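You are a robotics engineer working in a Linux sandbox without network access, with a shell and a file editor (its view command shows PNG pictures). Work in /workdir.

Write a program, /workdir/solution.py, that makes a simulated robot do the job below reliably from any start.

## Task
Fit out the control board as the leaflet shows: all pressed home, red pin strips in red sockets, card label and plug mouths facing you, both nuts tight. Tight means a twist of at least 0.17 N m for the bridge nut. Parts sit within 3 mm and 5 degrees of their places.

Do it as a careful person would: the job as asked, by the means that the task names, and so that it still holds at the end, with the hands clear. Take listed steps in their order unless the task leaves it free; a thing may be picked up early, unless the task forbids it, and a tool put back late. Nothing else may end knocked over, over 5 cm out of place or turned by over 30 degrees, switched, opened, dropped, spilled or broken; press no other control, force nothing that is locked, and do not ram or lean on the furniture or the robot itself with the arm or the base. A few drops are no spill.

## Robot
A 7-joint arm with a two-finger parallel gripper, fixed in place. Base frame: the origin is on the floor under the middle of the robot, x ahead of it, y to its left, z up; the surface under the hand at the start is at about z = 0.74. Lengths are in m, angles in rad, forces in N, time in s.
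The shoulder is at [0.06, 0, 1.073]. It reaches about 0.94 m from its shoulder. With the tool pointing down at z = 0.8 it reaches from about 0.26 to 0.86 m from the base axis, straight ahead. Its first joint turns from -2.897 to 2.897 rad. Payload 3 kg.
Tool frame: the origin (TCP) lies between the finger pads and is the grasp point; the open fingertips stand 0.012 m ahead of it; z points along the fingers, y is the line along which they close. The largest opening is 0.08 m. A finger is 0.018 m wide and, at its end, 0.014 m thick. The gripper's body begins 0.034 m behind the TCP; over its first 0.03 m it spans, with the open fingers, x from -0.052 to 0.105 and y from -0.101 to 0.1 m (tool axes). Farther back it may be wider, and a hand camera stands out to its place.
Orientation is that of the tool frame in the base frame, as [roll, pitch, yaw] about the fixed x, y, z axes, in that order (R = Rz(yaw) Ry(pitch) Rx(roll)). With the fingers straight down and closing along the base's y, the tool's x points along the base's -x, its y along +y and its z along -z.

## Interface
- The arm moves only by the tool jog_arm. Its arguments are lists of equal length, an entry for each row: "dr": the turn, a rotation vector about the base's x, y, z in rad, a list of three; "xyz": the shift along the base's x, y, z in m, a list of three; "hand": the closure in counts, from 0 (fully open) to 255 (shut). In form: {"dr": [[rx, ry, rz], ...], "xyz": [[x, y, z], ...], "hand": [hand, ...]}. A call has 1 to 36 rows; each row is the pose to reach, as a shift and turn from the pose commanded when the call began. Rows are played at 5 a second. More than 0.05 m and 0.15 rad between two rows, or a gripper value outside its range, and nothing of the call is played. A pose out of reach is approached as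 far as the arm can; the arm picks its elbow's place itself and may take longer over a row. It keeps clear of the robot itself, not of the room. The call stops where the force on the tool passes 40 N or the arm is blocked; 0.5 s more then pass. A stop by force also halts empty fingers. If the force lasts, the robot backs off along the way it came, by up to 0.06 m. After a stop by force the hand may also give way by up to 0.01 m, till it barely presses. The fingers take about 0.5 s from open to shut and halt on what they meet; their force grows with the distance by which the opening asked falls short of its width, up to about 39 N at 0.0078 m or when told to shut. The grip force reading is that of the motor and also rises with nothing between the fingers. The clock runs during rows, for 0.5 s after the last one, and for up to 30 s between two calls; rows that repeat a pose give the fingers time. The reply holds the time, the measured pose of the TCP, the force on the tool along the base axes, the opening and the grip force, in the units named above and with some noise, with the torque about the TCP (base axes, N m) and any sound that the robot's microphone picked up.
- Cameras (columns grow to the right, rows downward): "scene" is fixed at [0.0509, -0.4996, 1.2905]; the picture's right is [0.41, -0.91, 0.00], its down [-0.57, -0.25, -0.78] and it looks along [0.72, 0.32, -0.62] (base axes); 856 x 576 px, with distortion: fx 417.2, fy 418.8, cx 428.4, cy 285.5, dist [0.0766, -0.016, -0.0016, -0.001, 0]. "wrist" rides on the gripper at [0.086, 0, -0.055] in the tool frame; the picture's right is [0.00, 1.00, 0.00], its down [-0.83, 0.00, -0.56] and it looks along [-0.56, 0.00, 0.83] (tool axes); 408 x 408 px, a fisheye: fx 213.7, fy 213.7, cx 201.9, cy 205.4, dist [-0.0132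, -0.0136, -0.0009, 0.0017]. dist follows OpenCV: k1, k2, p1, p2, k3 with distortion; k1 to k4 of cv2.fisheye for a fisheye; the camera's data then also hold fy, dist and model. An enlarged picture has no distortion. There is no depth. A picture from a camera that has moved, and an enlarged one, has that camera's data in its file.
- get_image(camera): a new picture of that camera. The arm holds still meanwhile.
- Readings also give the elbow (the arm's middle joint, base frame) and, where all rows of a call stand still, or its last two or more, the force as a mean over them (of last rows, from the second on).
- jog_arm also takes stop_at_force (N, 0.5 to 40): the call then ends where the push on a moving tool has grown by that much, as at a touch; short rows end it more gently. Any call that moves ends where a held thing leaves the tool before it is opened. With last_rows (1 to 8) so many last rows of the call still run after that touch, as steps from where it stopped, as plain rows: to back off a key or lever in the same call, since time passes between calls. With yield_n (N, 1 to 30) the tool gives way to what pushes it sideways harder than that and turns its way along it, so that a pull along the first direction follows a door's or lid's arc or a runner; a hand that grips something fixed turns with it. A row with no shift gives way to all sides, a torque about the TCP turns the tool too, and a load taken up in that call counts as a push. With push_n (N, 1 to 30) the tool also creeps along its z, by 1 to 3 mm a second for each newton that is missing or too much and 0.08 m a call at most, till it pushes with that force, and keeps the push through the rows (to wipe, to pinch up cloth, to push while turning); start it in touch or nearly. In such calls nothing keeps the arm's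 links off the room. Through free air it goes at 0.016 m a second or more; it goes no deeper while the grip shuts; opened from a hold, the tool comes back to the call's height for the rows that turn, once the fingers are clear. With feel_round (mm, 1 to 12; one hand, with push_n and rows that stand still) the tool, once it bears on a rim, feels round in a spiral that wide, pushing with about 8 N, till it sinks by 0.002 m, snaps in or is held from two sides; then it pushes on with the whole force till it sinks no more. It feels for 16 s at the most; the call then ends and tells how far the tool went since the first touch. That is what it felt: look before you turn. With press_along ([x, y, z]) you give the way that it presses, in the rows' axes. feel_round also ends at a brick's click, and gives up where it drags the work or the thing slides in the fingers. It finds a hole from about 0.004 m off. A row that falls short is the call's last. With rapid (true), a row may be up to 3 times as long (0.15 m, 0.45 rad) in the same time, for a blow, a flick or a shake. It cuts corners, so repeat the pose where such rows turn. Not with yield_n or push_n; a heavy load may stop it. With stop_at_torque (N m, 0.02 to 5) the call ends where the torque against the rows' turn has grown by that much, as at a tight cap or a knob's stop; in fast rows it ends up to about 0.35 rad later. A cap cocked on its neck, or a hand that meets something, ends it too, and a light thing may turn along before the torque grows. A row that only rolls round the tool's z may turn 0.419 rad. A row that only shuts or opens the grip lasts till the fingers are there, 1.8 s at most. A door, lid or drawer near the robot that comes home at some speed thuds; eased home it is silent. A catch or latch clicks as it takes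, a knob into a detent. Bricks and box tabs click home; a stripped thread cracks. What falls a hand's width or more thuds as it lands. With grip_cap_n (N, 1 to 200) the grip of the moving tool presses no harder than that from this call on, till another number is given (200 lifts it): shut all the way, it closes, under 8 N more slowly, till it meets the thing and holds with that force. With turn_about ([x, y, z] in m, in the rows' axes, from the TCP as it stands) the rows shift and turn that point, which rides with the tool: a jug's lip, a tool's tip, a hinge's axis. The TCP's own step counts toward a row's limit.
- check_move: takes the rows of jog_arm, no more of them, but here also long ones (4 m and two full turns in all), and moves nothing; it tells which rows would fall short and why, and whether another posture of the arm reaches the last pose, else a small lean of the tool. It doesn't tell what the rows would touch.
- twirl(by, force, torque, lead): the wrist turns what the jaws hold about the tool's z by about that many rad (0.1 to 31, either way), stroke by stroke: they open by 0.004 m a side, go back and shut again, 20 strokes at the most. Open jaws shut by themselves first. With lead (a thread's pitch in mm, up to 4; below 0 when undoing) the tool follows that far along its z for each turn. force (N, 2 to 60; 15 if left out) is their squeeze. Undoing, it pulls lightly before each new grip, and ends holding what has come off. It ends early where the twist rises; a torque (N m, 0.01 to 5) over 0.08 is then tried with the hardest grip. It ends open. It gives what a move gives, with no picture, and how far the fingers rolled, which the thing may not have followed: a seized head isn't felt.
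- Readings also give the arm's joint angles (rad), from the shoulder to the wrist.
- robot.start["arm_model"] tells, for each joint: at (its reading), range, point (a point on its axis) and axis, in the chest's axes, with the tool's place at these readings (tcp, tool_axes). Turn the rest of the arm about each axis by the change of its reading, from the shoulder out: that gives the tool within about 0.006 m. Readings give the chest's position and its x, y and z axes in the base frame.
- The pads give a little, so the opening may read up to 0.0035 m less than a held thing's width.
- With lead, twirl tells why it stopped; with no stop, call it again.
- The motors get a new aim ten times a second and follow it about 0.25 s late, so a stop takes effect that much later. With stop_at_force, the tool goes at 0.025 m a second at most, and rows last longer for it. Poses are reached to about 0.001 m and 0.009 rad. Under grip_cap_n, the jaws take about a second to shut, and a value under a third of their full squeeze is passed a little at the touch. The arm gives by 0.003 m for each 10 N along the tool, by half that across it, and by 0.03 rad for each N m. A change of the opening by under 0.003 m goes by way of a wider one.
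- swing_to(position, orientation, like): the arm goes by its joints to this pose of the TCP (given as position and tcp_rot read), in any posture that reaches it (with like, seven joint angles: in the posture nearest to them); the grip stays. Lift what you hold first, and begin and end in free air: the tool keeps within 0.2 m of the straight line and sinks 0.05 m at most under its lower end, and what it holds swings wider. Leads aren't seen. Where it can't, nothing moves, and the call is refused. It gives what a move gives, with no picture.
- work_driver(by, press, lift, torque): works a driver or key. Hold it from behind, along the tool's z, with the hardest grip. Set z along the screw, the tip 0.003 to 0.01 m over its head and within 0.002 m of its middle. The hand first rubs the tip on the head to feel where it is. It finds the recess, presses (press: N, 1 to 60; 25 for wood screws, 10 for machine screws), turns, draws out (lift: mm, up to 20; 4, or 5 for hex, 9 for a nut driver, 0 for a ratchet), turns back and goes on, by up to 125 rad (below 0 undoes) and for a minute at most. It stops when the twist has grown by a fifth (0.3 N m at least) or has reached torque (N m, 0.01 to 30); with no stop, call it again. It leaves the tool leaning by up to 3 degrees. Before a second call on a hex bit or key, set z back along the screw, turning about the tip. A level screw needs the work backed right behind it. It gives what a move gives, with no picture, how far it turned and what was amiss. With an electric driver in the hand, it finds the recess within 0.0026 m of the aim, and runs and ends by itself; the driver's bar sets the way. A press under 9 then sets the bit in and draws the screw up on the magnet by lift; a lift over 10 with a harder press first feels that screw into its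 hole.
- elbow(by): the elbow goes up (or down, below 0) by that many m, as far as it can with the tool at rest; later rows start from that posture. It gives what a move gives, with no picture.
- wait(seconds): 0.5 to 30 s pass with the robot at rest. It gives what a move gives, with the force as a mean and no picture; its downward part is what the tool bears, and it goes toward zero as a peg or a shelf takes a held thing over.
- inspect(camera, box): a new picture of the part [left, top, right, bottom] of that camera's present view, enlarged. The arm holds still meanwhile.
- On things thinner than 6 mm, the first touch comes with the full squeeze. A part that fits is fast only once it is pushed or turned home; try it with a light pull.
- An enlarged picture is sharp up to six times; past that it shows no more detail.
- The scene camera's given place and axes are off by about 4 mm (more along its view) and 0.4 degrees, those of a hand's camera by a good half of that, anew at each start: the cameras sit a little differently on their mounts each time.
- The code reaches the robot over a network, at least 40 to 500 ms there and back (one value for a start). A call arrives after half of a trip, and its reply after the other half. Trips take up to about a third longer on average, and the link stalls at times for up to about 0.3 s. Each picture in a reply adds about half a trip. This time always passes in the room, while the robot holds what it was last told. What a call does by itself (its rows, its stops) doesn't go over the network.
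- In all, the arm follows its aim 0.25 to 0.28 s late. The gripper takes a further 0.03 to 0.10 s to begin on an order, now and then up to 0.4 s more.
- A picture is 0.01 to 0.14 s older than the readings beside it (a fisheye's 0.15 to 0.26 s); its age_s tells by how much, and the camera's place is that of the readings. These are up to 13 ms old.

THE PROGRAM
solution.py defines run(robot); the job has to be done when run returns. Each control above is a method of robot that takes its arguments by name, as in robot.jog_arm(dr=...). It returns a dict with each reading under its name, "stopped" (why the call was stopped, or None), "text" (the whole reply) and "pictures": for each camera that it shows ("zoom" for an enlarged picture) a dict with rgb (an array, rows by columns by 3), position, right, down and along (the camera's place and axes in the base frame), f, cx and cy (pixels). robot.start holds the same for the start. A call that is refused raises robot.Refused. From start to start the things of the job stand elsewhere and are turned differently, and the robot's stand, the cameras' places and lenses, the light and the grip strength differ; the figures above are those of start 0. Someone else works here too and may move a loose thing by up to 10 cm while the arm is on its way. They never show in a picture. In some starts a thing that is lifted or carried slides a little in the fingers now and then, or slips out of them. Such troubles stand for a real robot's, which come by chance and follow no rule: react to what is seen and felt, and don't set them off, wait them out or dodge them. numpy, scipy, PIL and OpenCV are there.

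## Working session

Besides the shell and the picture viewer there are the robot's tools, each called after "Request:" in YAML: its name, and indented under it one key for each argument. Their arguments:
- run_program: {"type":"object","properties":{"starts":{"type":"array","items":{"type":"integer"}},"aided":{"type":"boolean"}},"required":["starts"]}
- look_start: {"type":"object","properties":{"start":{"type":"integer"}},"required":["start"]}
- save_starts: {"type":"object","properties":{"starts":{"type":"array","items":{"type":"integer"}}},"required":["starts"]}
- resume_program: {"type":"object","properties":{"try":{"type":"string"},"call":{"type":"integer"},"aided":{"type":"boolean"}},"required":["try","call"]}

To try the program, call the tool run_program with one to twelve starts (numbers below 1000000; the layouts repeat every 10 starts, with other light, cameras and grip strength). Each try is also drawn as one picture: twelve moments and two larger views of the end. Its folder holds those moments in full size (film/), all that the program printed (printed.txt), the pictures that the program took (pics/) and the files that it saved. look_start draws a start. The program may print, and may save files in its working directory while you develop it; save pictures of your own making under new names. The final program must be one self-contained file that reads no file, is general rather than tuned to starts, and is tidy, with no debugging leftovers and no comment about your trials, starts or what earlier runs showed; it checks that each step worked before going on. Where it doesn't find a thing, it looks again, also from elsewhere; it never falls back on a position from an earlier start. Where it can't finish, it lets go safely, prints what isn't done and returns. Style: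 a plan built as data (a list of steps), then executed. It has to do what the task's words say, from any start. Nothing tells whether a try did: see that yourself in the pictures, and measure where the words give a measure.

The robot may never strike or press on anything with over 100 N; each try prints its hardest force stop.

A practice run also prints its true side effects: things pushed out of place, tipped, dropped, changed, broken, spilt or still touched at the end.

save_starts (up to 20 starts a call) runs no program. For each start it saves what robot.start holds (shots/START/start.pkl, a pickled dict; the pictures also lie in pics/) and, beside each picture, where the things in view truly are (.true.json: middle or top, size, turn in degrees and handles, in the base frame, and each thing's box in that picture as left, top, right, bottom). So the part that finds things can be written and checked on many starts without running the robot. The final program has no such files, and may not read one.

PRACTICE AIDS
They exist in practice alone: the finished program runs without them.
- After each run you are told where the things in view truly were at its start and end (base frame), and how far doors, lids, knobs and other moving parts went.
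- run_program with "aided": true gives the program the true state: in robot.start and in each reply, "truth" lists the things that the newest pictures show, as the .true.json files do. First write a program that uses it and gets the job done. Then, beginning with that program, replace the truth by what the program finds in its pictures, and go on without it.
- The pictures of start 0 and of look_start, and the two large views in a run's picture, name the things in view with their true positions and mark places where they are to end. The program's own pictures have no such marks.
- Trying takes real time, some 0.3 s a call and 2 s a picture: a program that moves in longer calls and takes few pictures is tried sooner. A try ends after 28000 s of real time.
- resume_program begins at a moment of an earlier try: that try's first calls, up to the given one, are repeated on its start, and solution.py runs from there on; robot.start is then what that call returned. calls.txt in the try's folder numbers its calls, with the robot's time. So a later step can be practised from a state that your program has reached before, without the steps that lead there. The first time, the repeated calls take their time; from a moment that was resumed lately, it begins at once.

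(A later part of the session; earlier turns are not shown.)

```bash
cd /workdir; cat src/60_plan.py
```

```text
# ---------------------------------------------------------------- choosing grips

CLEARANCE, RELEASE = 0.8 * MM, 3 * MM
JAW_ROOM = {5 * MM: 0, 3 * MM: 0.6, 1.8 * MM: 1.6}  # between each open pad and the thing, and what that costs
SAFE_COVER = 0.42   # the share of a thing that has to be between the pads lest an askew squeeze flip it away
EASY_FIT, EASY_TURN, EASY_CARRY, DARING = 3, 9.2, 6, 30  # what a move may cost


@lru_cache(None)
def profile(kind, axis):
    """A kind seen along one of its axes: a grid of points, and how far it extends each way at each of them."""
    corners, across = kind.shape.corners, np.arange(3) != axis
    lines = [spaced(a, b, kind.shape.step / 3) if keep else [0] for a, b, keep in zip(corners.min(0), corners.max(0), across)]
    points = np.stack(np.meshgrid(*lines), -1).reshape(-1, 3)
    lo, hi = np.full(len(points), np.inf), np.full(len(points), -np.inf)
    for solid in kind.solids:
        middle, half = (solid.lo + solid.hi) / 2, (solid.hi - solid.lo) / 2
        inside = (np.abs(points - middle) <= half)[:, across].all(1)
        depth = np.full(len(points), half[axis])
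        if solid.round and axis < 2:
            depth = np.sqrt(np.maximum(half[0] ** 2 - (points - middle)[:, 1 - axis] ** 2, 0))
        lo[inside] = np.minimum(lo, middle[axis] - depth)[inside]
        hi[inside] = np.maximum(hi, middle[axis] + depth)[inside]
    return points[hi > lo], lo[hi > lo], hi[hi > lo]


@dataclass
class Pinch:
    """How the pads meet a kind when the tool stands at G in the kind's frame."""
    G: np.ndarray
    area: float = 0.0           # of the smaller of the two contacts, in mm squared
    width: float = 0.0
    centre: np.ndarray = None   # of the contacts

    @classmethod
    def at(cls, kind, G):
        axis = np.abs(G[:3, 1]).argmax()
        points, lo, hi = profile(kind, axis)
        x, z = ((points - G[:3, 3]) @ G[:3, [0, 2]]).T
        outside = np.maximum(np.abs(x) - PAD.hi[0], np.maximum(z - PAD.hi[2], PAD.lo[2] - z))
        near, under = outside < kind.leeway * MM, outside < 0
        if not under.any() or z.min() < PALM.hi[2] + 5 * MM:
            return cls(G)
        bottom, top = lo[near].min(), hi[near].max()
        touched = min(under & (hi > top - 0.6 * MM), under & (lo < bottom + 0.6 * MM), key=np.count_nonzero)
        if not touched.any() or top - bottom > WIDEST - 12 * MM:
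            return cls(G)
        G = G.copy()
        G[axis, 3] = (bottom + top) / 2
        return cls(G, np.count_nonzero(touched) * (kind.step / 3) ** 2, top - bottom, points[touched].mean(0))


def closing_along(axis, degrees):
    """The tool's attitude in a kind's frame when it closes along one of the kind's axes and is turned about it."""
    return np.roll(np.eye(3), axis - 1, 0) @ turn("y", degrees)


@lru_cache(None)
def pinches(kind, axis, degrees):
    """The fullest pinch at each offset along the pads."""
    R = closing_along(axis, degrees)
    extent = (kind.shape.corners - kind.shape.middle) @ R
    reach = min(extent[:, 0].max(), 0.06)
    found = []
    for offset in np.linspace(-1, 1, 9) * reach:
        depths = np.arange(extent[:, 2].min() + 3 * MM, extent[:, 2].max() + 6 * MM, MM) - FINGERTIP
        options = [Pinch.at(kind, pose(R, kind.shape.middle + R @ [offset, 0, depth])) for depth in depths]
        fullest = max(option.area for option in options)
        found += [option for option in options if option.area > 0.97 * fullest][:1]
    return found


@dataclass
class Move:
    """Take a thing, which has the pose start once the jaws have shut, and bring it to the pose goal."""
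    thing: Thing
    start: np.ndarray
    pinch: Pinch
    opening: float
    goal: np.ndarray
    way: str    # into its "socket", into a "holder", onto the "table", or by a "drag" or a "rake"
    cost: float = 0.0


def tilt_of(R):
    return degrees_between(R[:3, 2], -UP)


def levered(tool, share):
    """A leaning tool, leant further by a share of the stroke that prises a thing out."""
    return tool @ pose(turn("y", share * 18))


def safe_lean(kind, R, hinge):
    """How far a kind that stands in attitude R may lean back about a level hinge and still drop on its feet."""
    corners = (kind.shape.corners - kind.centre) @ R.T
    feet = corners[corners[:, 2] < corners[:, 2].min() + MM]
    return 0.7 * np.degrees(np.arctan2((feet @ np.cross(UP, hinge)).max(), -feet[0, 2]))


def breadth(thing, tool):
    """The opening that just spans a thing."""
    return 2 * np.abs(apply(inverse(tool) @ thing.T, thing.kind.shape.corners)[:, 1]).max()


def attitudes(thing, axes):
    """Ways to shut the jaws on a thing: its pose afterwards, the closing axis and the tool's turn about that."""
    spins = (0,)
    if thing.kind.round:
        spins = (heading(thing.T[2]) + 90,) if 30 < thing.tilt < 150 else range(0, 180, 15)
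    for spin, axis in itertools.product(spins, axes):
        T = thing.T @ pose(turn("z", spin))
        closing = T[:3, axis]
        if abs(closing[2]) * np.ptp(thing.kind.shape.corners[:, axis]) < MM and abs(closing[2]) < 0.45:
            T = turned(T, least_turn(closing, closing * [1, 1, 0]), thing.middle)
        for degrees in range(0, 360, 3):
            if abs(closing[2]) < 0.45 and tilt_of(T[:3, :3] @ closing_along(axis, degrees)) < 56:
                yield T, axis, degrees


def carrying(kind):
    """The cost of a grip that only has to carry the thing."""
    return lambda pinch: np.inf if pinch.area < 8 else (
        16 / np.sqrt(pinch.area) + 2 * norm(pinch.centre - kind.shape.middle) / kind.shape.radius)


def spare_place(world, chain, thing, start, G, opening):
    """A pose on the bare table for a thing that was taken up from the pose start, with the tool at G in its frame."""
    heights = world.heights(thing)
    for spot, yaw in itertools.product(world.free_spots(thing), (0, 180, 90, -90)):
        goal = resting(thing.kind, turn("z", yaw - yaw_of(start @ G)) @ start[:3, :3], spot)
        lift = max(CLEARANCE - hand_gap(goal @ G, heights, finger_points(0, opening)), 0)
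        clear = heights.gap(apply(goal, thing.kind.shape.cloud), heights.wide) > -2 * MM
        if clear and lift < 8 * MM and chain.reaches(goal @ G, heights):
            return shifted(goal, lift * UP)
    return None


class Planner:
    """Finds, for one step, each next move that brings a thing nearer to its seat on the board."""

    def __init__(self, world, chain):
        self.world, self.chain = world, chain
        self.seat, self.reached, self.prospects = None, {}, {}
        self.chosen, self.moves = [], []    # the tactics so far, and the moves that came of them

    def next_move(self, things, seat):
        """The simplest move for one of some like things; failing all, one that clears a neighbour away.

        A tactic that was chosen three times in a row comes last.
        """
        self.seat, self.reached, self.prospects = seat, {}, {}
        tactics = [(self.direct, EASY_FIT), (self.stand_up, EASY_TURN), (self.restage, EASY_CARRY), (self.drag, EASY_CARRY),
                   (self.direct, DARING), (self.stand_up, DARING), (self.restage, DARING), (self.prise, DARING),
                   (self.snatch, DARING)]
        for tactic, limit in sorted(tactics, key=lambda tactic: self.chosen[-3:] == [tactic] * 3):
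            for thing in things:
                fitting = bool(self.world.caught(thing)) == (tactic == self.prise)
                if fitting and (move := tactic(thing, self.world.heights(thing), limit)):
                    self.chosen.append((tactic, limit))
                    self.moves.append(move)
                    return move
        for other in sorted(self.world.loose, key=lambda other: norm(other.middle - things[0].middle)):
            if other not in things and norm(other.middle - things[0].middle) < other.kind.shape.radius + 0.07:
                if move := self.restage(other, self.world.heights(other), DARING, onward=False):
                    return move
        return None

    def reaches(self, T, heights):
        if self.chain.spare(T) < 0:
            return False
        key = (np.round(T[:3, :3] * 10).astype(int).tobytes(), np.round(T[:3, 3] / 0.02).astype(int).tobytes())
        if key not in self.reached:
            self.reached[key] = self.chain.reaches(T, heights) and self.chain.posture(shifted(T, 0.05 * UP)) is not None
        return self.reached[key]

    def promising(self, kind, T, heights):
        """Whether there is an easy move for a thing that was set down so."""
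        thing = Thing(kind, pose(settled(kind, T), T[:3, 3]), True)
        key = np.round(thing.T * 500).astype(int).tobytes()
        if key not in self.prospects:
            self.prospects[key] = self.direct(thing, heights, EASY_FIT) or self.stand_up(thing, heights, EASY_TURN)
        return self.prospects[key]

    def options(self, thing, heights, axes, goals, worth):
        """Grips that seem to leave room for the hand, each with its goals, the cheapest first."""
        options, shape = [], thing.kind.shape
        for (T, axis, degrees), flip in itertools.product(attitudes(thing, axes), (0, 180)):
            G = pose(closing_along(axis, degrees) @ turn("z", flip), shape.middle)
            if self.chain.spare(T @ G) > -shape.radius and heights.gap(apply(T @ G, BODY_POINTS)) > -shape.radius:
                cost, ends = tilt_of(T @ G) / 25, sorted(goals(T, G), key=lambda end: end[0])
                options += [(cost + ends[0][0] + worth(pinch), cost, T, pinch.G @ pose(turn("z", flip)), pinch.width, ends)
                            for pinch in pinches(thing.kind, axis, degrees) if ends]
        return sorted(options, key=lambda option: option[0])

    def search(self, thing, heights, limit, way, axes, goals, worth, look_ahead=False):
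        """The cheapest move to one of goals(T, G), which are (cost, pose); worth(pinch) is a grip's cost."""
        kind, best = thing.kind, None
        clearance = CLEARANCE if thing.tilt > 45 else 2 * CLEARANCE
        for least, base, T, G, width, ends in self.options(thing, heights, axes, goals, worth):
            if least > limit - 0.2 * bool(best):
                break
            span = breadth(thing, T @ G)
            if span > WIDEST - 10 * MM:
                continue
            gaps = {room: hand_gap(T @ G, heights, finger_points(width, span + 2 * room)) for room in JAW_ROOM}
            room = next(room for room in JAW_ROOM if min(gaps[room], clearance) > min(max(gaps.values()), clearance) - 0.3 * MM)
            G = inverse(T) @ shifted(T @ G, max(clearance - gaps[room], 0) * UP)
            base += JAW_ROOM[room]
            if base + ends[0][0] + worth(Pinch.at(kind, G)) > limit or not self.reaches(T @ G, heights):
                continue
            for extra, goal in ends:
                gap = hand_gap(goal @ G, heights, finger_points(width, width + 2 * RELEASE))
                pinch = Pinch.at(kind, inverse(goal) @ shifted(goal @ G, max(clearance - gap, 0) * UP))
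                if (base + extra + worth(pinch) < limit and self.reaches(goal @ pinch.G, heights)
                        and hand_gap(T @ pinch.G, heights, finger_points(pinch.width, span + 2 * room)) > CLEARANCE / 2
                        and (not look_ahead or self.promising(kind, goal, heights))):
                    limit = base + extra + worth(pinch)
                    best = Move(thing, T, pinch, span + 2 * room, goal, way, limit)
                    break
        return best

    def direct(self, thing, heights, limit):
        """Straight into the socket, with a full grip across the thing's depth."""
        kind = thing.kind
        seats = [self.seat @ pose(turn("z", spin)) for spin in range(0, 360, 30 if kind.round else 360 if kind.handed else 180)]
        length = np.ptp(kind.shape.corners[:, 0])
        fullest = min(pinches(kind, 1, 180), key=lambda pinch: abs(pinch.G[0, 3])).area

        def goals(_, G):
            return [(tilt_of(G) / 10, seat) for seat in seats if tilt_of(G) < (1 if kind in (NUT, BRIDGE) else 25)]

        def worth(pinch):
            if pinch.area < 0.4 * fullest or abs(pinch.centre[0]) > 0.17 * length:
                return np.inf
            return 4 * max(1 - pinch.area / fullest, 0) + 13 * abs(pinch.centre[0]) / length

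        return self.search(thing, heights, limit, "socket", [1], goals, worth) if thing.tilt < 60 else None

    def stand_up(self, thing, heights, limit):
        """Turn a lying thing over: onto its feet, into a holder in a tray, or at least part of the way."""
        if thing.tilt < 45:
            return None
        kind, spots = thing.kind, list(itertools.islice(self.world.free_spots(thing), 2))
        holding = bool(kind.holders) and thing.tilt < 135
        seats = [shifted(T, -depth * UP) @ pose(turn("z", spin)) for T, depth in self.world.holders(kind) for spin in (0, 180)
                 if heights.at(apply(T, kind.shape.corners * [1, 1, 0])).max() < T[2, 3] + 1.5 * MM]
        misses = [sum(norm((move.goal - seat)[:3, 3]) < 10 * MM for move in self.moves) for seat in seats]
        downs = [down for down in kind.downs if degrees_between(down, -UP) < (1 if holding else thing.tilt - 40)]

        def goals(T, G):
            closing, found = T[:3, :3] @ G[:3, 1], []
            level = least_turn(closing, closing * [1, 1, 0]) @ T[:3, :3]
            for down in [level @ down for down in downs if abs(down @ G[:3, 1]) < 0.1 and level[2] @ down < 0.8]:
                R, hinge = least_turn(down, -UP) @ level, unit(np.cross(down, -UP))
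                for lean in np.arange(0, 10 if holding else safe_lean(kind, R, hinge), 3):
                    leaning = rotmat(-np.radians(lean) * hinge) @ R
                    tool = leaning @ G[:3, :3]
                    cost = lean / 4 + tilt_of(tool) / 25 + degrees_between(R[:, 2], UP) / 90
                    if tilt_of(tool) > (42 if tool[2, 0] < 0 else 55):
                        continue
                    if holding:
                        found += [(cost + missed / 2, seat @ pose(R.T @ leaning)) for seat, missed in zip(seats, misses)]
                    else:
                        found += [(cost + abs(yaw) / 200 + k, resting(kind, turn("z", yaw - yaw_of(tool)) @ leaning, spot))
                                  for k, spot in enumerate(spots) for yaw in (0, 45, -45, 90, -90)]
            return found

        return self.search(thing, heights, limit, "holder" if holding else "table", range(3), goals, carrying(kind), holding)

    def restage(self, thing, heights, limit, onward=True):
        """Lay a thing on the bare table, the thin card on a perch; if it is to go onward, where it can be taken the right way."""
        kind, spots = thing.kind, itertools.islice(self.world.free_spots(thing), 3)
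        if kind.holders and thing.tilt < 45:
            return None
        if kind is CARD:
            spots = self.world.perches()
        stages = [(k, resting(kind, turn("z", yaw) @ settled(kind, thing.T), spot))
                  for k, spot in enumerate(spots) for yaw in range(0, 360, 30)]
        stages = [(k, T) for k, T in stages if heights.gap(apply(T, kind.shape.cloud), heights.far) > -13 * MM
                  and inset_in(self.world.table, apply(T, kind.shape.corners)).min() > 0.06]

        def goals(_, G):
            return [(k / 2 + abs(wrapped(yaw_of(stage @ G))) / 200, stage) for k, stage in stages]

        look_ahead = onward and (thing.tilt < 45 or limit < DARING)
        return self.search(thing, heights, limit, "table", range(3), goals, carrying(kind), look_ahead)

    def prise(self, thing, heights, limit):
        """Take a thing that is caught in a tray with the hand so low that its heel can bear on that tray; each time another way."""
        moves = []
        for (T, axis, degrees), flip in itertools.product(attitudes(thing, (1, 0)), (0, 180)):
            tool = T @ pose(closing_along(axis, degrees) @ turn("z", flip), thing.kind.shape.middle)
            if abs(np.degrees(np.arcsin(tool[2, 0])) - 52) > 1.5 or self.world.floor(apply(tool, HEEL)) <= self.world.level:
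                continue
            span = breadth(thing, tool)
            tool = shifted(tool, (CLEARANCE - hand_gap(tool, heights, finger_points(span, span + 8 * MM))) * UP)
            pinch = Pinch.at(thing.kind, inverse(T) @ tool)
            if carrying(thing.kind)(pinch) < limit and self.reaches(tool, heights) and self.reaches(levered(tool, 1), heights):
                goal = spare_place(self.world, self.chain, thing, T, pinch.G, span)
                moves.append(Move(thing, T, pinch, span + 8 * MM, goal, "table"))
        moves = [move for move in moves if move.goal is not None]
        return moves[(self.world.caught(thing) - 1) % len(moves)] if moves else None

    def snatch(self, thing, heights, limit):
        """Take a thing that is nearly out of reach any way at all and lay it on the bare table, or else rake it nearer."""
        cloud, outward = apply(thing.T, thing.kind.shape.cloud), unit((thing.middle - self.chain.points[0]) * [1, 1, 0])

        def grip(lean_x, lean_y, yaw, *offset):
            T = pose(rotmat(np.radians([lean_x, lean_y, 0])) @ downward(yaw), thing.middle) @ pose(p=np.array(offset) * MM)
            local = apply(inverse(T), cloud)
            between = (np.abs(local[:, 0]) < PAD.hi[0]) & (local[:, 2] > PAD.lo[2]) & (local[:, 2] < PAD.hi[2])
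            return T, between, local[between, 1], breadth(thing, T) + 6 * MM

        def cost(values):
            T, between, across, opening = grip(*values)
            fingers, body = apply(T, finger_points(0, opening)[::3]), apply(T, BODY_POINTS)
            sunk = np.r_[heights.at(fingers, heights.near) - fingers[:, 2], heights.at(body, heights.wide) - body[:, 2]]
            beyond = -values[4] * MM * T[:3, 1] @ outward > 6 * MM
            faults = (np.clip(sunk / MM + 1.5, 0, 3).sum() / 10 + max(-self.chain.spare(T), 0) / MM
                      + max(opening - WIDEST, 0) / MM + 50 * max((0.2 if beyond else SAFE_COVER) - between.mean(), 0))
            if faults or not self.reaches(T, heights):
                return limit + 1 + faults
            askew = np.degrees(np.arccos(min(np.abs(T[:3, 1] @ thing.T[:3, :3]).max(), 1)))
            return (2 / between.mean() + askew / 10 + abs(across.mean()) / (10 * MM) + 6 * abs(T[2, 1])
                    + 3 * ramp(self.chain.spare(T), 6 * MM, 0))

        bounds = [(-55, 55), (-55, 55), (-180, 180), (-14, 14), (-30, 30), (-20, 8)]
        searches = (differential_evolution(cost, bounds, strategy="rand1bin", maxiter=110, popsize=11, recombination=0.9,
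                                           tol=0, polish=False) for _ in range(3))
        best = next((found for found in searches if found.fun < limit), None)
        if best is None:
            return None
        tool, between, across, opening = grip(*best.x)
        if between.mean() < SAFE_COVER:
            return self.rake(thing, heights, tool, opening, -np.sign(across.mean()) * unit(tool[:3, 1] * [1, 1, 0]))
        start = shifted(thing.T, -across.mean() * tool[:3, 1])
        pinch = Pinch(inverse(start) @ tool, between.sum(), np.ptp(across))
        goal = spare_place(self.world, self.chain, thing, start, pinch.G, opening)
        return None if goal is None else Move(thing, start, pinch, opening, goal, "table", max(best.fun, EASY_CARRY))

    def rake(self, thing, heights, tool, opening, inward):
        """Draw a thing along with the inside of one open finger, veering toward the fingertip so that it stays on the pad."""
        cloud, fingers, tipward = apply(thing.T, thing.kind.shape.cloud), finger_points(opening), unit(tool[:3, 2] * [1, 1, 0])
        for length, veer in itertools.product((33, 24, 15), (0.2, 0.1, 0, -0.2, -0.4)):
            way = np.outer(np.arange(3, length + 1, 3) * MM, unit(inward + veer * tipward))
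            if (all(hand_gap(shifted(tool, shift), heights, fingers) > 0 for shift in way)
                    and heights.gap(cloud + way[:, None], heights.near).min() > -MM):
                return Move(thing, thing.T, Pinch(inverse(thing.T) @ tool), opening, shifted(thing.T, way[-1]), "rake")
        return None

    def drag(self, thing, heights, limit):
        """Slide a flat thing under the shut fingertips to where the jaws fit round it."""
        cloud, tips = apply(thing.T, thing.kind.shape.cloud), finger_points(0)
        if np.ptp(cloud[:, 2]) > 9 * MM:
            return None
        over = np.r_[thing.middle[:2], cloud[:, 2].max() + FINGERTIP]
        tools = [pose(downward(yaw), over) @ pose(p=(x * MM, y * MM, 0))
                 for x, y in sorted(itertools.product((0, -3.5, 3.5, -7, 7), (0, -6, 6, -12, 12)), key=lambda at: np.hypot(*at))
                 for yaw in sorted(range(-180, 180, 15), key=abs)]
        tools = [T for T in tools if hand_gap(T, heights, tips) > 2 * MM and self.reaches(T, heights)]
        ring = np.array([radius * MM * bearing(a) for radius in range(12, 40, 3) for a in range(0, 360, 10)])
        ways = [np.outer(np.arange(3, length + 1, 3) * MM, bearing(a)) for length in (12, 21, 30, 45, 60) for a in range(0, 360, 15)]
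        ways = [way for way in ways if heights.gap(cloud + way[:, None]).min() > -MM
                and heights.gap(cloud + way[-1], heights.near) > -MM]
        ways.sort(key=lambda way: np.mean(heights.at(thing.middle + way[-1] + ring) > thing.middle[2]) + norm(way[-1]))
        for way in ways[:40:2] + ways[1:40:2] if tools else ():
            tool = next((T for T in tools if all(hand_gap(shifted(T, shift), heights, tips) > 2 * MM for shift in way[::-2])), None)
            goal = shifted(thing.T, way[-1])
            if tool is not None and self.restage(Thing(thing.kind, goal, True), heights, limit - 0.5):
                return Move(thing, thing.T, Pinch(inverse(thing.T) @ tool), 0, goal, "drag")
        return None
```

```bash
cd /workdir; python - <<'E'
import glob,re,json,os
fs=sorted(glob.glob('runs/041_start139/pics/*.png'),key=lambda f:int(os.path.basename(f).split('_')[0]))
print([os.path.basename(f) for f in fs[-70:]])
E
cat mont.py; grep -n "" runs/041_start139/calls.txt | sed -n 900,1010p | awk '{printf "%s %s %s | ", $1,$2,$4}'
```

```text
['988_zoom.png', '989_zoom.png', '990_zoom.png', '991_zoom.png', '996_wrist.png', '997_zoom.png', '998_zoom.png', '999_zoom.png', '1000_zoom.png', '1003_wrist.png', '1004_zoom.png', '1005_zoom.png', '1008_wrist.png', '1009_zoom.png', '1010_zoom.png', '1015_wrist.png', '1016_zoom.png', '1017_zoom.png', '1021_zoom.png', '1024_zoom.png', '1027_zoom.png', '1030_zoom.png', '1035_zoom.png', '1051_zoom.png', '1054_zoom.png', '1058_zoom.png', '1073_zoom.png', '1076_zoom.png', '1079_zoom.png', '1095_zoom.png', '1098_zoom.png', '1102_zoom.png', '1119_zoom.png', '1122_zoom.png', '1125_zoom.png', '1142_zoom.png', '1145_zoom.png', '1149_zoom.png', '1163_zoom.png', '1166_zoom.png', '1169_zoom.png', '1185_zoom.png', '1188_zoom.png',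 '1191_zoom.png', '1208_zoom.png', '1211_zoom.png', '1214_zoom.png', '1233_zoom.png', '1236_zoom.png', '1239_zoom.png', '1257_zoom.png', '1260_zoom.png', '1263_zoom.png', '1281_zoom.png', '1284_zoom.png', '1287_zoom.png', '1303_zoom.png', '1306_zoom.png', '1309_zoom.png', '1325_zoom.png', '1328_zoom.png', '1331_zoom.png', '1348_zoom.png', '1351_zoom.png', '1354_zoom.png', '1370_zoom.png', '1373_zoom.png', '1376_zoom.png', '1393_zoom.png', '1396_zoom.png']
import sys
from PIL import Image, ImageDraw
def mont(files,out,cols,rot=0,scale=1,label=True):
    ims=[Image.open(f).convert('RGB') for f in files]
    if rot: ims=[i.rotate(rot) for i in ims]
    if scale!=1: ims=[i.resize((int(i.width*scale),int(i.height*scale)),Image.LANCZOS) for i in ims]
    w=max(i.width for i in ims);h=max(i.height for i in ims)
    W=Image.new('RGB',(w*cols,h*((len(ims)+cols-1)//cols)))
    d=ImageDraw.Draw(W)
    for k,i in enumerate(ims):
        W.paste(i,((k%cols)*w,(k//cols)*h))
        if label: d.text(((k%cols)*w+2,(k//cols)*h+2),files[k].split('/')[-1],fill=(255,255,0))
    W.save(out)
if __name__=='__main__':
    mont(sys.argv[5:],sys.argv[1],int(sys.argv[2]),int(sys.argv[3]),float(sys.argv[4]))
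900:900 1707.2 jog_arm | 901:901 1708.6 jog_arm | 902:902 1709.8 jog_arm | 903:903 1713.2 jog_arm | 904:904 1715.4 jog_arm | 905:905 1716.6 jog_arm | 906:906 1718.1 jog_arm | 907:907 1720.7 jog_arm | 908:908 1723.3 jog_arm | 909:909 1726.9 jog_arm | 910:910 1728.5 swing_to | 911:911 1729.7 jog_arm | 912:912 1730.7 jog_arm | 913:913 1730.8 get_image | 914:914 1730.9 inspect | 915:915 1731.1 inspect | 916:916 1731.2 inspect | 917:917 1731.3 inspect | 918:918 1735.0 jog_arm | 919:919 1736.7 swing_to | 920:920 1737.9 jog_arm | 921:921 1738.9 jog_arm | 922:922 1738.9 get_image | 923:923 1739.1 inspect | 924:924 1739.2 inspect | 925:925 1739.3 inspect | 926:926 1739.4 inspect | 927:927 1742.9 jog_arm | 928:928 1744.4 swing_to | 929:929 1745.6 jog_arm | 930:930 1746.6 jog_arm | 931:931 1746.7 get_image | 932:932 1746.8 inspect | 933:933 1747.0 inspect | 934:934 1747.1 inspect | 935:935 1747.2 inspect | 936:936 1749.5 jog_arm | 937:937 1750.5 jog_arm | 938:938 1750.6 get_image | 939:939 1750.7 inspect | 940:940 1750.8 inspect | 941:941 1754.0 jog_arm | 942:942 1755.0 jog_arm | 943:943 1755.1 get_image | 944:944 1755.3 inspect | 945:945 1755.4 inspect | 946:946 1759.0 jog_arm | 947:947 1760.7 swing_to | 948:948 1761.9 jog_arm | 949:949 1762.9 jog_arm | 950:950 1762.9 get_image | 951:951 1763.1 inspect | 952:952 1763.2 inspect | 953:953 1770.1 jog_arm | 954:954 1771.1 jog_arm | 955:955 1771.2 inspect | 956:956 1774.5 jog_arm | 957:957 1776.1 jog_arm | 958:958 1776.4 inspect | 959:959 1780.2 jog_arm | 960:960 1781.8 jog_arm | 961:961 1781.8 inspect | 962:962 1784.7 jog_arm | 963:963 1785.7 jog_arm | 964:964 1785.7 inspect | 965:965 1806.2 jog_arm | 966:966 1807.9 swing_to | 967:967 1809.9 jog_arm | 968:968 1812.3 jog_arm | 969:969 1812.4 inspect | 970:970 1813.8 jog_arm | 971:971 1817.4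 jog_arm | 972:972 1818.8 jog_arm | 973:973 1821.2 jog_arm | 974:974 1823.8 jog_arm | 975:975 1825.2 jog_arm | 976:976 1826.4 jog_arm | 977:977 1829.8 jog_arm | 978:978 1832.0 jog_arm | 979:979 1833.2 jog_arm | 980:980 1834.4 jog_arm | 981:981 1835.8 jog_arm | 982:982 1838.4 jog_arm | 983:983 1840.2 jog_arm | 984:984 1841.2 jog_arm | 985:985 1841.3 inspect | 986:986 1843.5 jog_arm | 987:987 1844.5 jog_arm | 988:988 1844.6 inspect | 989:989 1871.6 jog_arm | 990:990 1873.2 jog_arm | 991:991 1873.3 inspect | 992:992 1874.8 jog_arm | 993:993 1878.2 jog_arm | 994:994 1879.4 jog_arm | 995:995 1883.4 jog_arm | 996:996 1885.8 jog_arm | 997:997 1888.4 jog_arm | 998:998 1889.8 jog_arm | 999:999 1891.0 jog_arm | 1000:1000 1894.4 jog_arm | 1001:1001 1896.6 jog_arm | 1002:1002 1898.0 jog_arm | 1003:1003 1900.6 jog_arm | 1004:1004 1902.4 jog_arm | 1005:1005 1903.4 jog_arm | 1006:1006 1903.5 inspect | 1007:1007 1905.5 jog_arm | 1008:1008 1906.6 jog_arm | 1009:1009 1906.6 inspect | 1010:1010 1926.8 jog_arm | 
```

```bash
cd /workdir; P=runs/041_start139/pics; python mont.py /tmp/m1.png 6 0 0.5 $(for n in 1021 1024 1027 1030 1035 1051 1054 1058 1073 1076 1079 1095 1098 1102 1119 1122 1125 1142 1145 1149 1163 1166 1169 1185 1370 1373 1376 1393 1396; do echo $P/${n}_zoom.png; done); cat src/70_hands.py
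```

```text
# ---------------------------------------------------------------- handling things

APPROACH, HOVER = 30 * MM, 12 * MM
NUT_TORQUE = 0.22   # N m
FEELERS = np.array([(0, 0, 0), (0, 1, 0), (0, -1, 0), (1, 0, 0), (-1, 0, 0), (0, 2, 0), (0, -2, 0), (2, 0, 0), (-2, 0, 0)]) * 0.9 * MM
IN_HAND = np.array([1e-6, 1e-6, 1e-6, 2e-7, 1e-7, 0.005])
SLIDES = np.arange(0, 13, 3) * MM
SPIRALS = [0, 2, 3, 4]


class Handler:
    """Takes things, sets them down and presses them in, checking each part of that."""

    def __init__(self, arm):
        self.arm, self.world = arm, arm.world
        self.taken = None   # the move that brought the load into the hand

    def tool_for(self, T):
        """The tool's pose that gives the load a pose."""
        return T @ inverse(self.arm.load.T)

    def carried(self):
        return Thing(self.arm.load.kind, self.arm.T @ self.arm.load.T)

    def come_over(self, move):
        """Stand above a thing and see that it is still there; gives the small correction to its place."""
        arm, thing, shape = self.arm, move.thing, move.thing.kind.shape
        arm.asked = move.opening
        arm.travel(shifted(move.start @ move.pinch.G, APPROACH * UP))
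        screens = self.world.screens(thing.middle, thing)
        view = arm.close_view(thing.middle, min(shape.radius + 10 * MM, 0.06))
        T = fit(shape, thing.T, thing.views + [view], FINE, UPRIGHT, screens=screens)
        seen, off = match(shape, T, [view], screens), (apply(T, shape.middle) - thing.middle) * [1, 1, 0]
        self.world.loose.remove(thing)
        if seen.length > 40 and seen.edges < 0.45 or norm(off) > 1.5 * MM:
            raise Trouble(f"the {thing.kind.name} isn't where it was")
        return off

    def descend(self, goal, slack):
        """Go straight down to a pose, feeling for anything in the way higher than slack above it."""
        arm = self.arm
        stopped = arm.jog(arm.plumb(goal), stop_at_force=LIGHT)
        if stopped and arm.T[2, 3] - goal[2, 3] > slack:
            raise Trouble(f"something is in the hand's way: {stopped}")

    def weight(self, rows=4):
        self.arm.rest(rows)
        return -self.arm.force[2]

    def check_grip(self):
        width = self.taken.pinch.width
        if not max(0.6 * width - 1.5 * MM, 0.7 * MM) < self.arm.opening < width + 2 * MM:
            raise Trouble(f"the grip on the {self.taken.thing.kind.name} failed")

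    def lower_round(self, move, tool, empty):
        """Bring the open fingers down round a thing, close to the ground if need be but never onto it."""
        arm = self.arm
        gap = hand_gap(move.start @ move.pinch.G, self.world.heights(), finger_points(move.pinch.width, move.opening))
        self.descend(tool, 2.5 * MM)
        ground = arm.T[2, 3] if -arm.force[2] < empty - 0.8 else tool[2, 3] - max(gap, CLEARANCE / 2)
        if move.thing.tilt < 45:
            arm.stand_off(max(ground + CLEARANCE, tool[2, 3] - 0.6 * MM))
        elif tool[2, 3] - ground < 2.5 * MM:
            arm.stand_off(ground, max(tool[2, 3], ground + CLEARANCE) + 0.7 * MM)

    def grip(self, move, tool, squeeze):
        """Shut the jaws; the thing is taken to have the same pose to the tool as planned, but for the tool's miss."""
        arm = self.arm
        try:
            arm.shut(squeeze)
            self.check_grip()
        except Trouble:
            arm.let_go(move.opening)
            raise
        off = inverse(arm.T) @ tool
        off = pose(turn("y", np.degrees(rotvec(off[:3, :3])[1])), off[:3, 3] * [1, 0, 1])
        arm.load = Thing(move.thing.kind, off @ inverse(move.pinch.G))

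    def comes_alone(self, empty):
        """Lift the load; if its tray comes along, put both back."""
        arm, start = self.arm, self.arm.aim
        for height in (HOVER, APPROACH):
            above = shifted(start, height * UP)
            arm.play(arm.plumb(above, 3 * MM) + [above] * 2)
            if arm.load.kind is not BRIDGE and -arm.force[2] > empty + 1 and self.weight(8) > empty + 1:
                arm.jog(arm.plumb(start), stop_at_force=LIGHT)
                return False
        return True

    def take(self, move):
        """Take a thing up. One that is caught in its tray is prised out, the hand's heel holding the tray down."""
        arm, caught = self.arm, self.world.caught(move.thing)
        tool, self.taken = shifted(move.start, self.come_over(move)) @ move.pinch.G, move
        empty, ticklish = self.weight(), move.way == "table" and move.cost >= EASY_CARRY
        for _ in range(5 if caught else 1):
            self.lower_round(move, tool, empty)
            self.grip(move, tool, SOFT_SQUEEZE if ticklish else FULL_SQUEEZE)
            if caught:
                stroke = [levered(arm.aim, share) for share in np.linspace(0, 1, 19)[1:]]
                arm.play(stroke + stroke[-1:] * 3, push_n=5, press_along=[0, 0, -1])
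            if self.comes_alone(empty):
                return self.check_grip()
            arm.let_go(move.opening)
            arm.play(straight(arm.aim, shifted(tool, HOVER * UP), 3 * MM))
        self.world.snags.append(move.thing.middle)
        raise Trouble("it is caught in its tray")

    def slide(self, move):
        """Move a thing along the ground: drag it under the shut fingertips, or rake it with an open finger."""
        arm, way = self.arm, (move.goal - move.start)[:3, 3]
        tool = shifted(move.start, self.come_over(move)) @ move.pinch.G
        if move.way == "drag":
            self.descend(shifted(tool, MM * UP), 2.5 * MM)
            arm.push(LIGHT, 8)
            arm.play(straight(arm.aim, shifted(arm.aim, way), 2.5 * MM), push_n=LIGHT)
            arm.push(1, 6)
        else:
            self.lower_round(move, tool, self.weight())
            arm.play(straight(arm.aim, shifted(arm.aim, way), 2 * MM), stop_at_force=LIGHT)
            arm.play(straight(arm.aim, shifted(arm.aim, -3 * MM * unit(way))) * 2)
        arm.rise(APPROACH)

    def release(self):
        self.arm.let_go(self.taken.pinch.width + 2 * RELEASE)
        self.arm.rise(APPROACH)

    def leave(self):
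        """Let go of a load that rests on something, with the fingers clear of the ground."""
        arm, width = self.arm, self.taken.pinch.width
        if hand_gap(arm.T, self.world.heights(), finger_points(width, width + 2 * RELEASE)) < 1.2 * MM:
            arm.stand_off(arm.T[2, 3])
        self.release()

    def set_down(self, goal):
        arm = self.arm
        arm.travel(shifted(self.tool_for(goal), APPROACH * UP))
        self.check_grip()
        self.descend(shifted(self.tool_for(goal), 1.5 * MM * UP), 15 * MM)
        arm.push(2, 8)
        self.leave()

    def check_load(self, view):
        """Follow a thing that has slid down in the fingers; a view from nearly straight above can't tell that."""
        arm, load = self.arm, self.carried()
        if degrees_between(load.middle - view.eye, -UP) < 30:
            return
        shape, closing = load.kind.shape, arm.T[:3, 1]
        axes = np.c_[np.cross(closing, UP), closing, UP]
        fits = (fit(shape, shifted(load.T, -slide * UP), [view], np.r_[ROUGH, FINE], IN_HAND, axes) for slide in SLIDES)
        planned, *others = (match(shape, T, [view]) for T in fits)
        best = max(planned, *others, key=lambda seen: seen.score + (0.3 * abs(seen.score) + 15) * (seen is planned))
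        if best.edges < 0.45:
            raise Trouble(f"the {load.kind.name} doesn't sit right in the fingers")
        if best.T[2, 3] < load.T[2, 3] - 1.5 * MM:
            arm.load.T = inverse(arm.T) @ best.T

    def check_fixture(self, fixture, view):
        """See that a board or tray has stayed in place; gives the little that it is off."""
        load, shape = self.carried(), fixture.kind.shape
        screens = self.world.screens(load.middle, fixture) + [(load.T, *load.kind.shape.core)]
        T = fit(shape, fixture.T, [view], np.r_[ROUGH[3:], FINE], ON_TABLE * [1, 1, 1e-5, 1, 1, 1], screens=screens)
        if match(shape, T, [view], screens).edges < 0.55 or norm((T - fixture.T)[:3, 3]) > 1.5 * MM:
            fixture.exact = False
            raise Trouble(f"the {fixture.kind.name} isn't where it was")
        return (T - fixture.T)[:3, 3]

    def hover(self, mouth, fixture=None):
        """Bring the load over an opening and look at both; gives the load's pose at the mouth."""
        arm = self.arm
        arm.travel(self.tool_for(shifted(mouth, HOVER * UP)))
        self.check_grip()
        view = arm.close_view(self.carried().middle - 0.5 * HOVER * UP, min(arm.load.kind.shape.radius + 16 * MM, 0.06))
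        self.check_load(view)
        return shifted(mouth, self.check_fixture(fixture, view)) if fixture else mouth

    def slip_in(self, seat, depth, enough, fixture=None):
        """Feel the load into a roomy opening whose mouth is depth above its seat, till it has sunk far enough."""
        arm, mouth = self.arm, self.hover(shifted(seat, depth * UP), fixture)
        for feeler in FEELERS:
            self.descend(self.tool_for(shifted(mouth, mouth[:3, :3] @ feeler * [1, 1, 0] + 1.5 * MM * UP)), 6 * MM)
            arm.push(LIGHT, 8 + int(enough / MM))
            if mouth[2, 3] - self.carried().T[2, 3] > enough:
                arm.push(2, 6, yield_n=1)
                return
            arm.push(1, 4)
            arm.rise(3 * MM)
        raise Trouble(f"the {arm.load.kind.name} doesn't go in")

    def is_fast(self):
        """Whether the load withstands a light pull; if not, it has come up a little."""
        arm = self.arm
        return bool(arm.jog(arm.plumb(shifted(arm.aim, 9 * MM * UP), 1.5 * MM), stop_at_force=2.5))

    def press_home(self, seat, depth):
        """Press the load into its socket, and let go once it has snapped in or sticks in the right place."""
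        arm = self.arm
        for spiral in SPIRALS:
            mouth = self.hover(shifted(seat, depth * UP), self.world.fixtures[BOARD])
            arm.sounds = ""
            self.descend(self.tool_for(shifted(mouth, 1.5 * MM * UP)), 6 * MM)
            if spiral:
                arm.jog([arm.aim] * 10, push_n=FIRM, press_along=[0, 0, -1], feel_round=spiral)
            else:
                arm.push(6, 6, yield_n=1)
                arm.push(FIRM, 14, yield_n=1)
            arm.push(2, 8, yield_n=1)
            if "snap" in arm.sounds or norm((self.carried().T - mouth)[:2, 3]) < 1.8 * MM and self.is_fast():
                return self.release()
            arm.rise(HOVER)
        raise Trouble(f"the {arm.load.kind.name} doesn't go in")

    def come_down_on(self, point, yaw, opening):
        """Bring the empty hand straight above a point, with a yaw or its reverse; gives its pose at the point."""
        arm, heights = self.arm, self.world.heights()
        tools = sorted((pose(downward(yaw + flip), point) for flip in (0, 180)), key=lambda T: degrees_apart(T, arm.T))
        above = shifted(tools[0], APPROACH * UP)
        arm.asked = opening
        if norm((above - arm.T)[:2, 3]) < 0.03 and degrees_apart(above, arm.T) < 26:
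            arm.play(straight(arm.aim, above, 8 * MM))
            return tools[0]
        roomy = (T for T in tools if heights.gap(apply(T, BODY_POINTS), heights.wide) > 0 and arm.chain.reaches(T, heights))
        tool = next(roomy, tools[0])
        arm.travel(shifted(tool, APPROACH * UP))
        return tool

    def press_top(self, thing):
        """Press on a thing in its socket with the shut fingertips, so that it sits square; says whether it is home."""
        arm = self.arm
        top = apply(thing.T, [0, 0, thing.kind.shape.corners[:, 2].max()]) + FINGERTIP * UP
        tool = self.come_down_on(top, heading(thing.T[:3, 0]), 0)
        arm.play(arm.plumb(shifted(tool, 10 * MM * UP), 5 * MM)[:-2])
        if arm.jog(arm.plumb(shifted(tool, -4 * MM * UP), 1.3 * MM), stop_at_force=LIGHT):
            arm.push(6, 4, yield_n=1)
            arm.push(FIRM, 10, yield_n=1)
            arm.push(2, 6, yield_n=1)
        excess = arm.T[2, 3] - top[2]
        arm.rise(APPROACH)
        return abs(excess) < 1.8 * MM

    def tighten(self, nut):
        """Run a nut that sits on its stud down to its seat, till the twist rises."""
        arm, grip = self.arm, apply(nut.T, [0, 0, 16.5 * MM])
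        if not arm.load:
            self.descend(self.come_down_on(grip, heading(grip), 36 * MM), 2.5 * MM)
        stud = arm.T[:2, 3]
        for _ in range(6):
            stopped = arm.heed(arm.robot.twirl(by=25, force=NUT_SQUEEZE, torque=NUT_TORQUE, lead=1))
            arm.asked, arm.load = arm.opening, None
            if "torque asked" in str(stopped):
                return arm.rise(APPROACH)
            if arm.opening < 25 * MM or norm((arm.T[:3, 3] - grip)[:2]) > 8 * MM:
                break
            self.descend(pose(downward(yaw_of(arm.T)), (*stud, grip[2])), 2.5 * MM)
        raise Trouble("it doesn't come tight")

    def put_back(self):
        """Stand the load in the holder that it came from."""
        self.slip_in(self.taken.start, 6 * MM, 3 * MM)
        self.leave()

    def set_aside(self):
        move = self.taken
        place = spare_place(self.world, self.arm.chain, move.thing, move.start, inverse(self.arm.load.T), move.opening)
        self.set_down(move.start if place is None else place)

    def lower(self):
        """Let go of the load where it first touches something below."""
        arm = self.arm
        room = hand_gap(arm.T, self.world.heights(), finger_points(arm.opening)) - 2 * CLEARANCE
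        arm.jog(arm.plumb(shifted(arm.aim, -max(room, 0) * UP)), stop_at_force=LIGHT)
        self.leave()

    def clear_hand(self):
        """Leave the load in the safest place that can be had, and lift the hand clear."""
        arm = self.arm
        arm.jog([arm.aim] * 3)
        if arm.load and arm.opening > 0.5 * MM and not self.is_fast():
            held = arm.load.kind.holders and self.taken.thing.tilt < 45
            for way in [self.put_back] * bool(held) + [self.set_aside, self.lower]:
                with suppress(Trouble):
                    if arm.load and arm.opening > 0.5 * MM:
                        arm.rise(HOVER)
                        way()
        if arm.load:
            with suppress(Trouble):
                arm.let_go(self.taken.pinch.width + 2 * RELEASE)
        arm.jog(arm.plumb(shifted(arm.aim, APPROACH * UP), 4 * MM), grip_cap_n=FULL_SQUEEZE)
```

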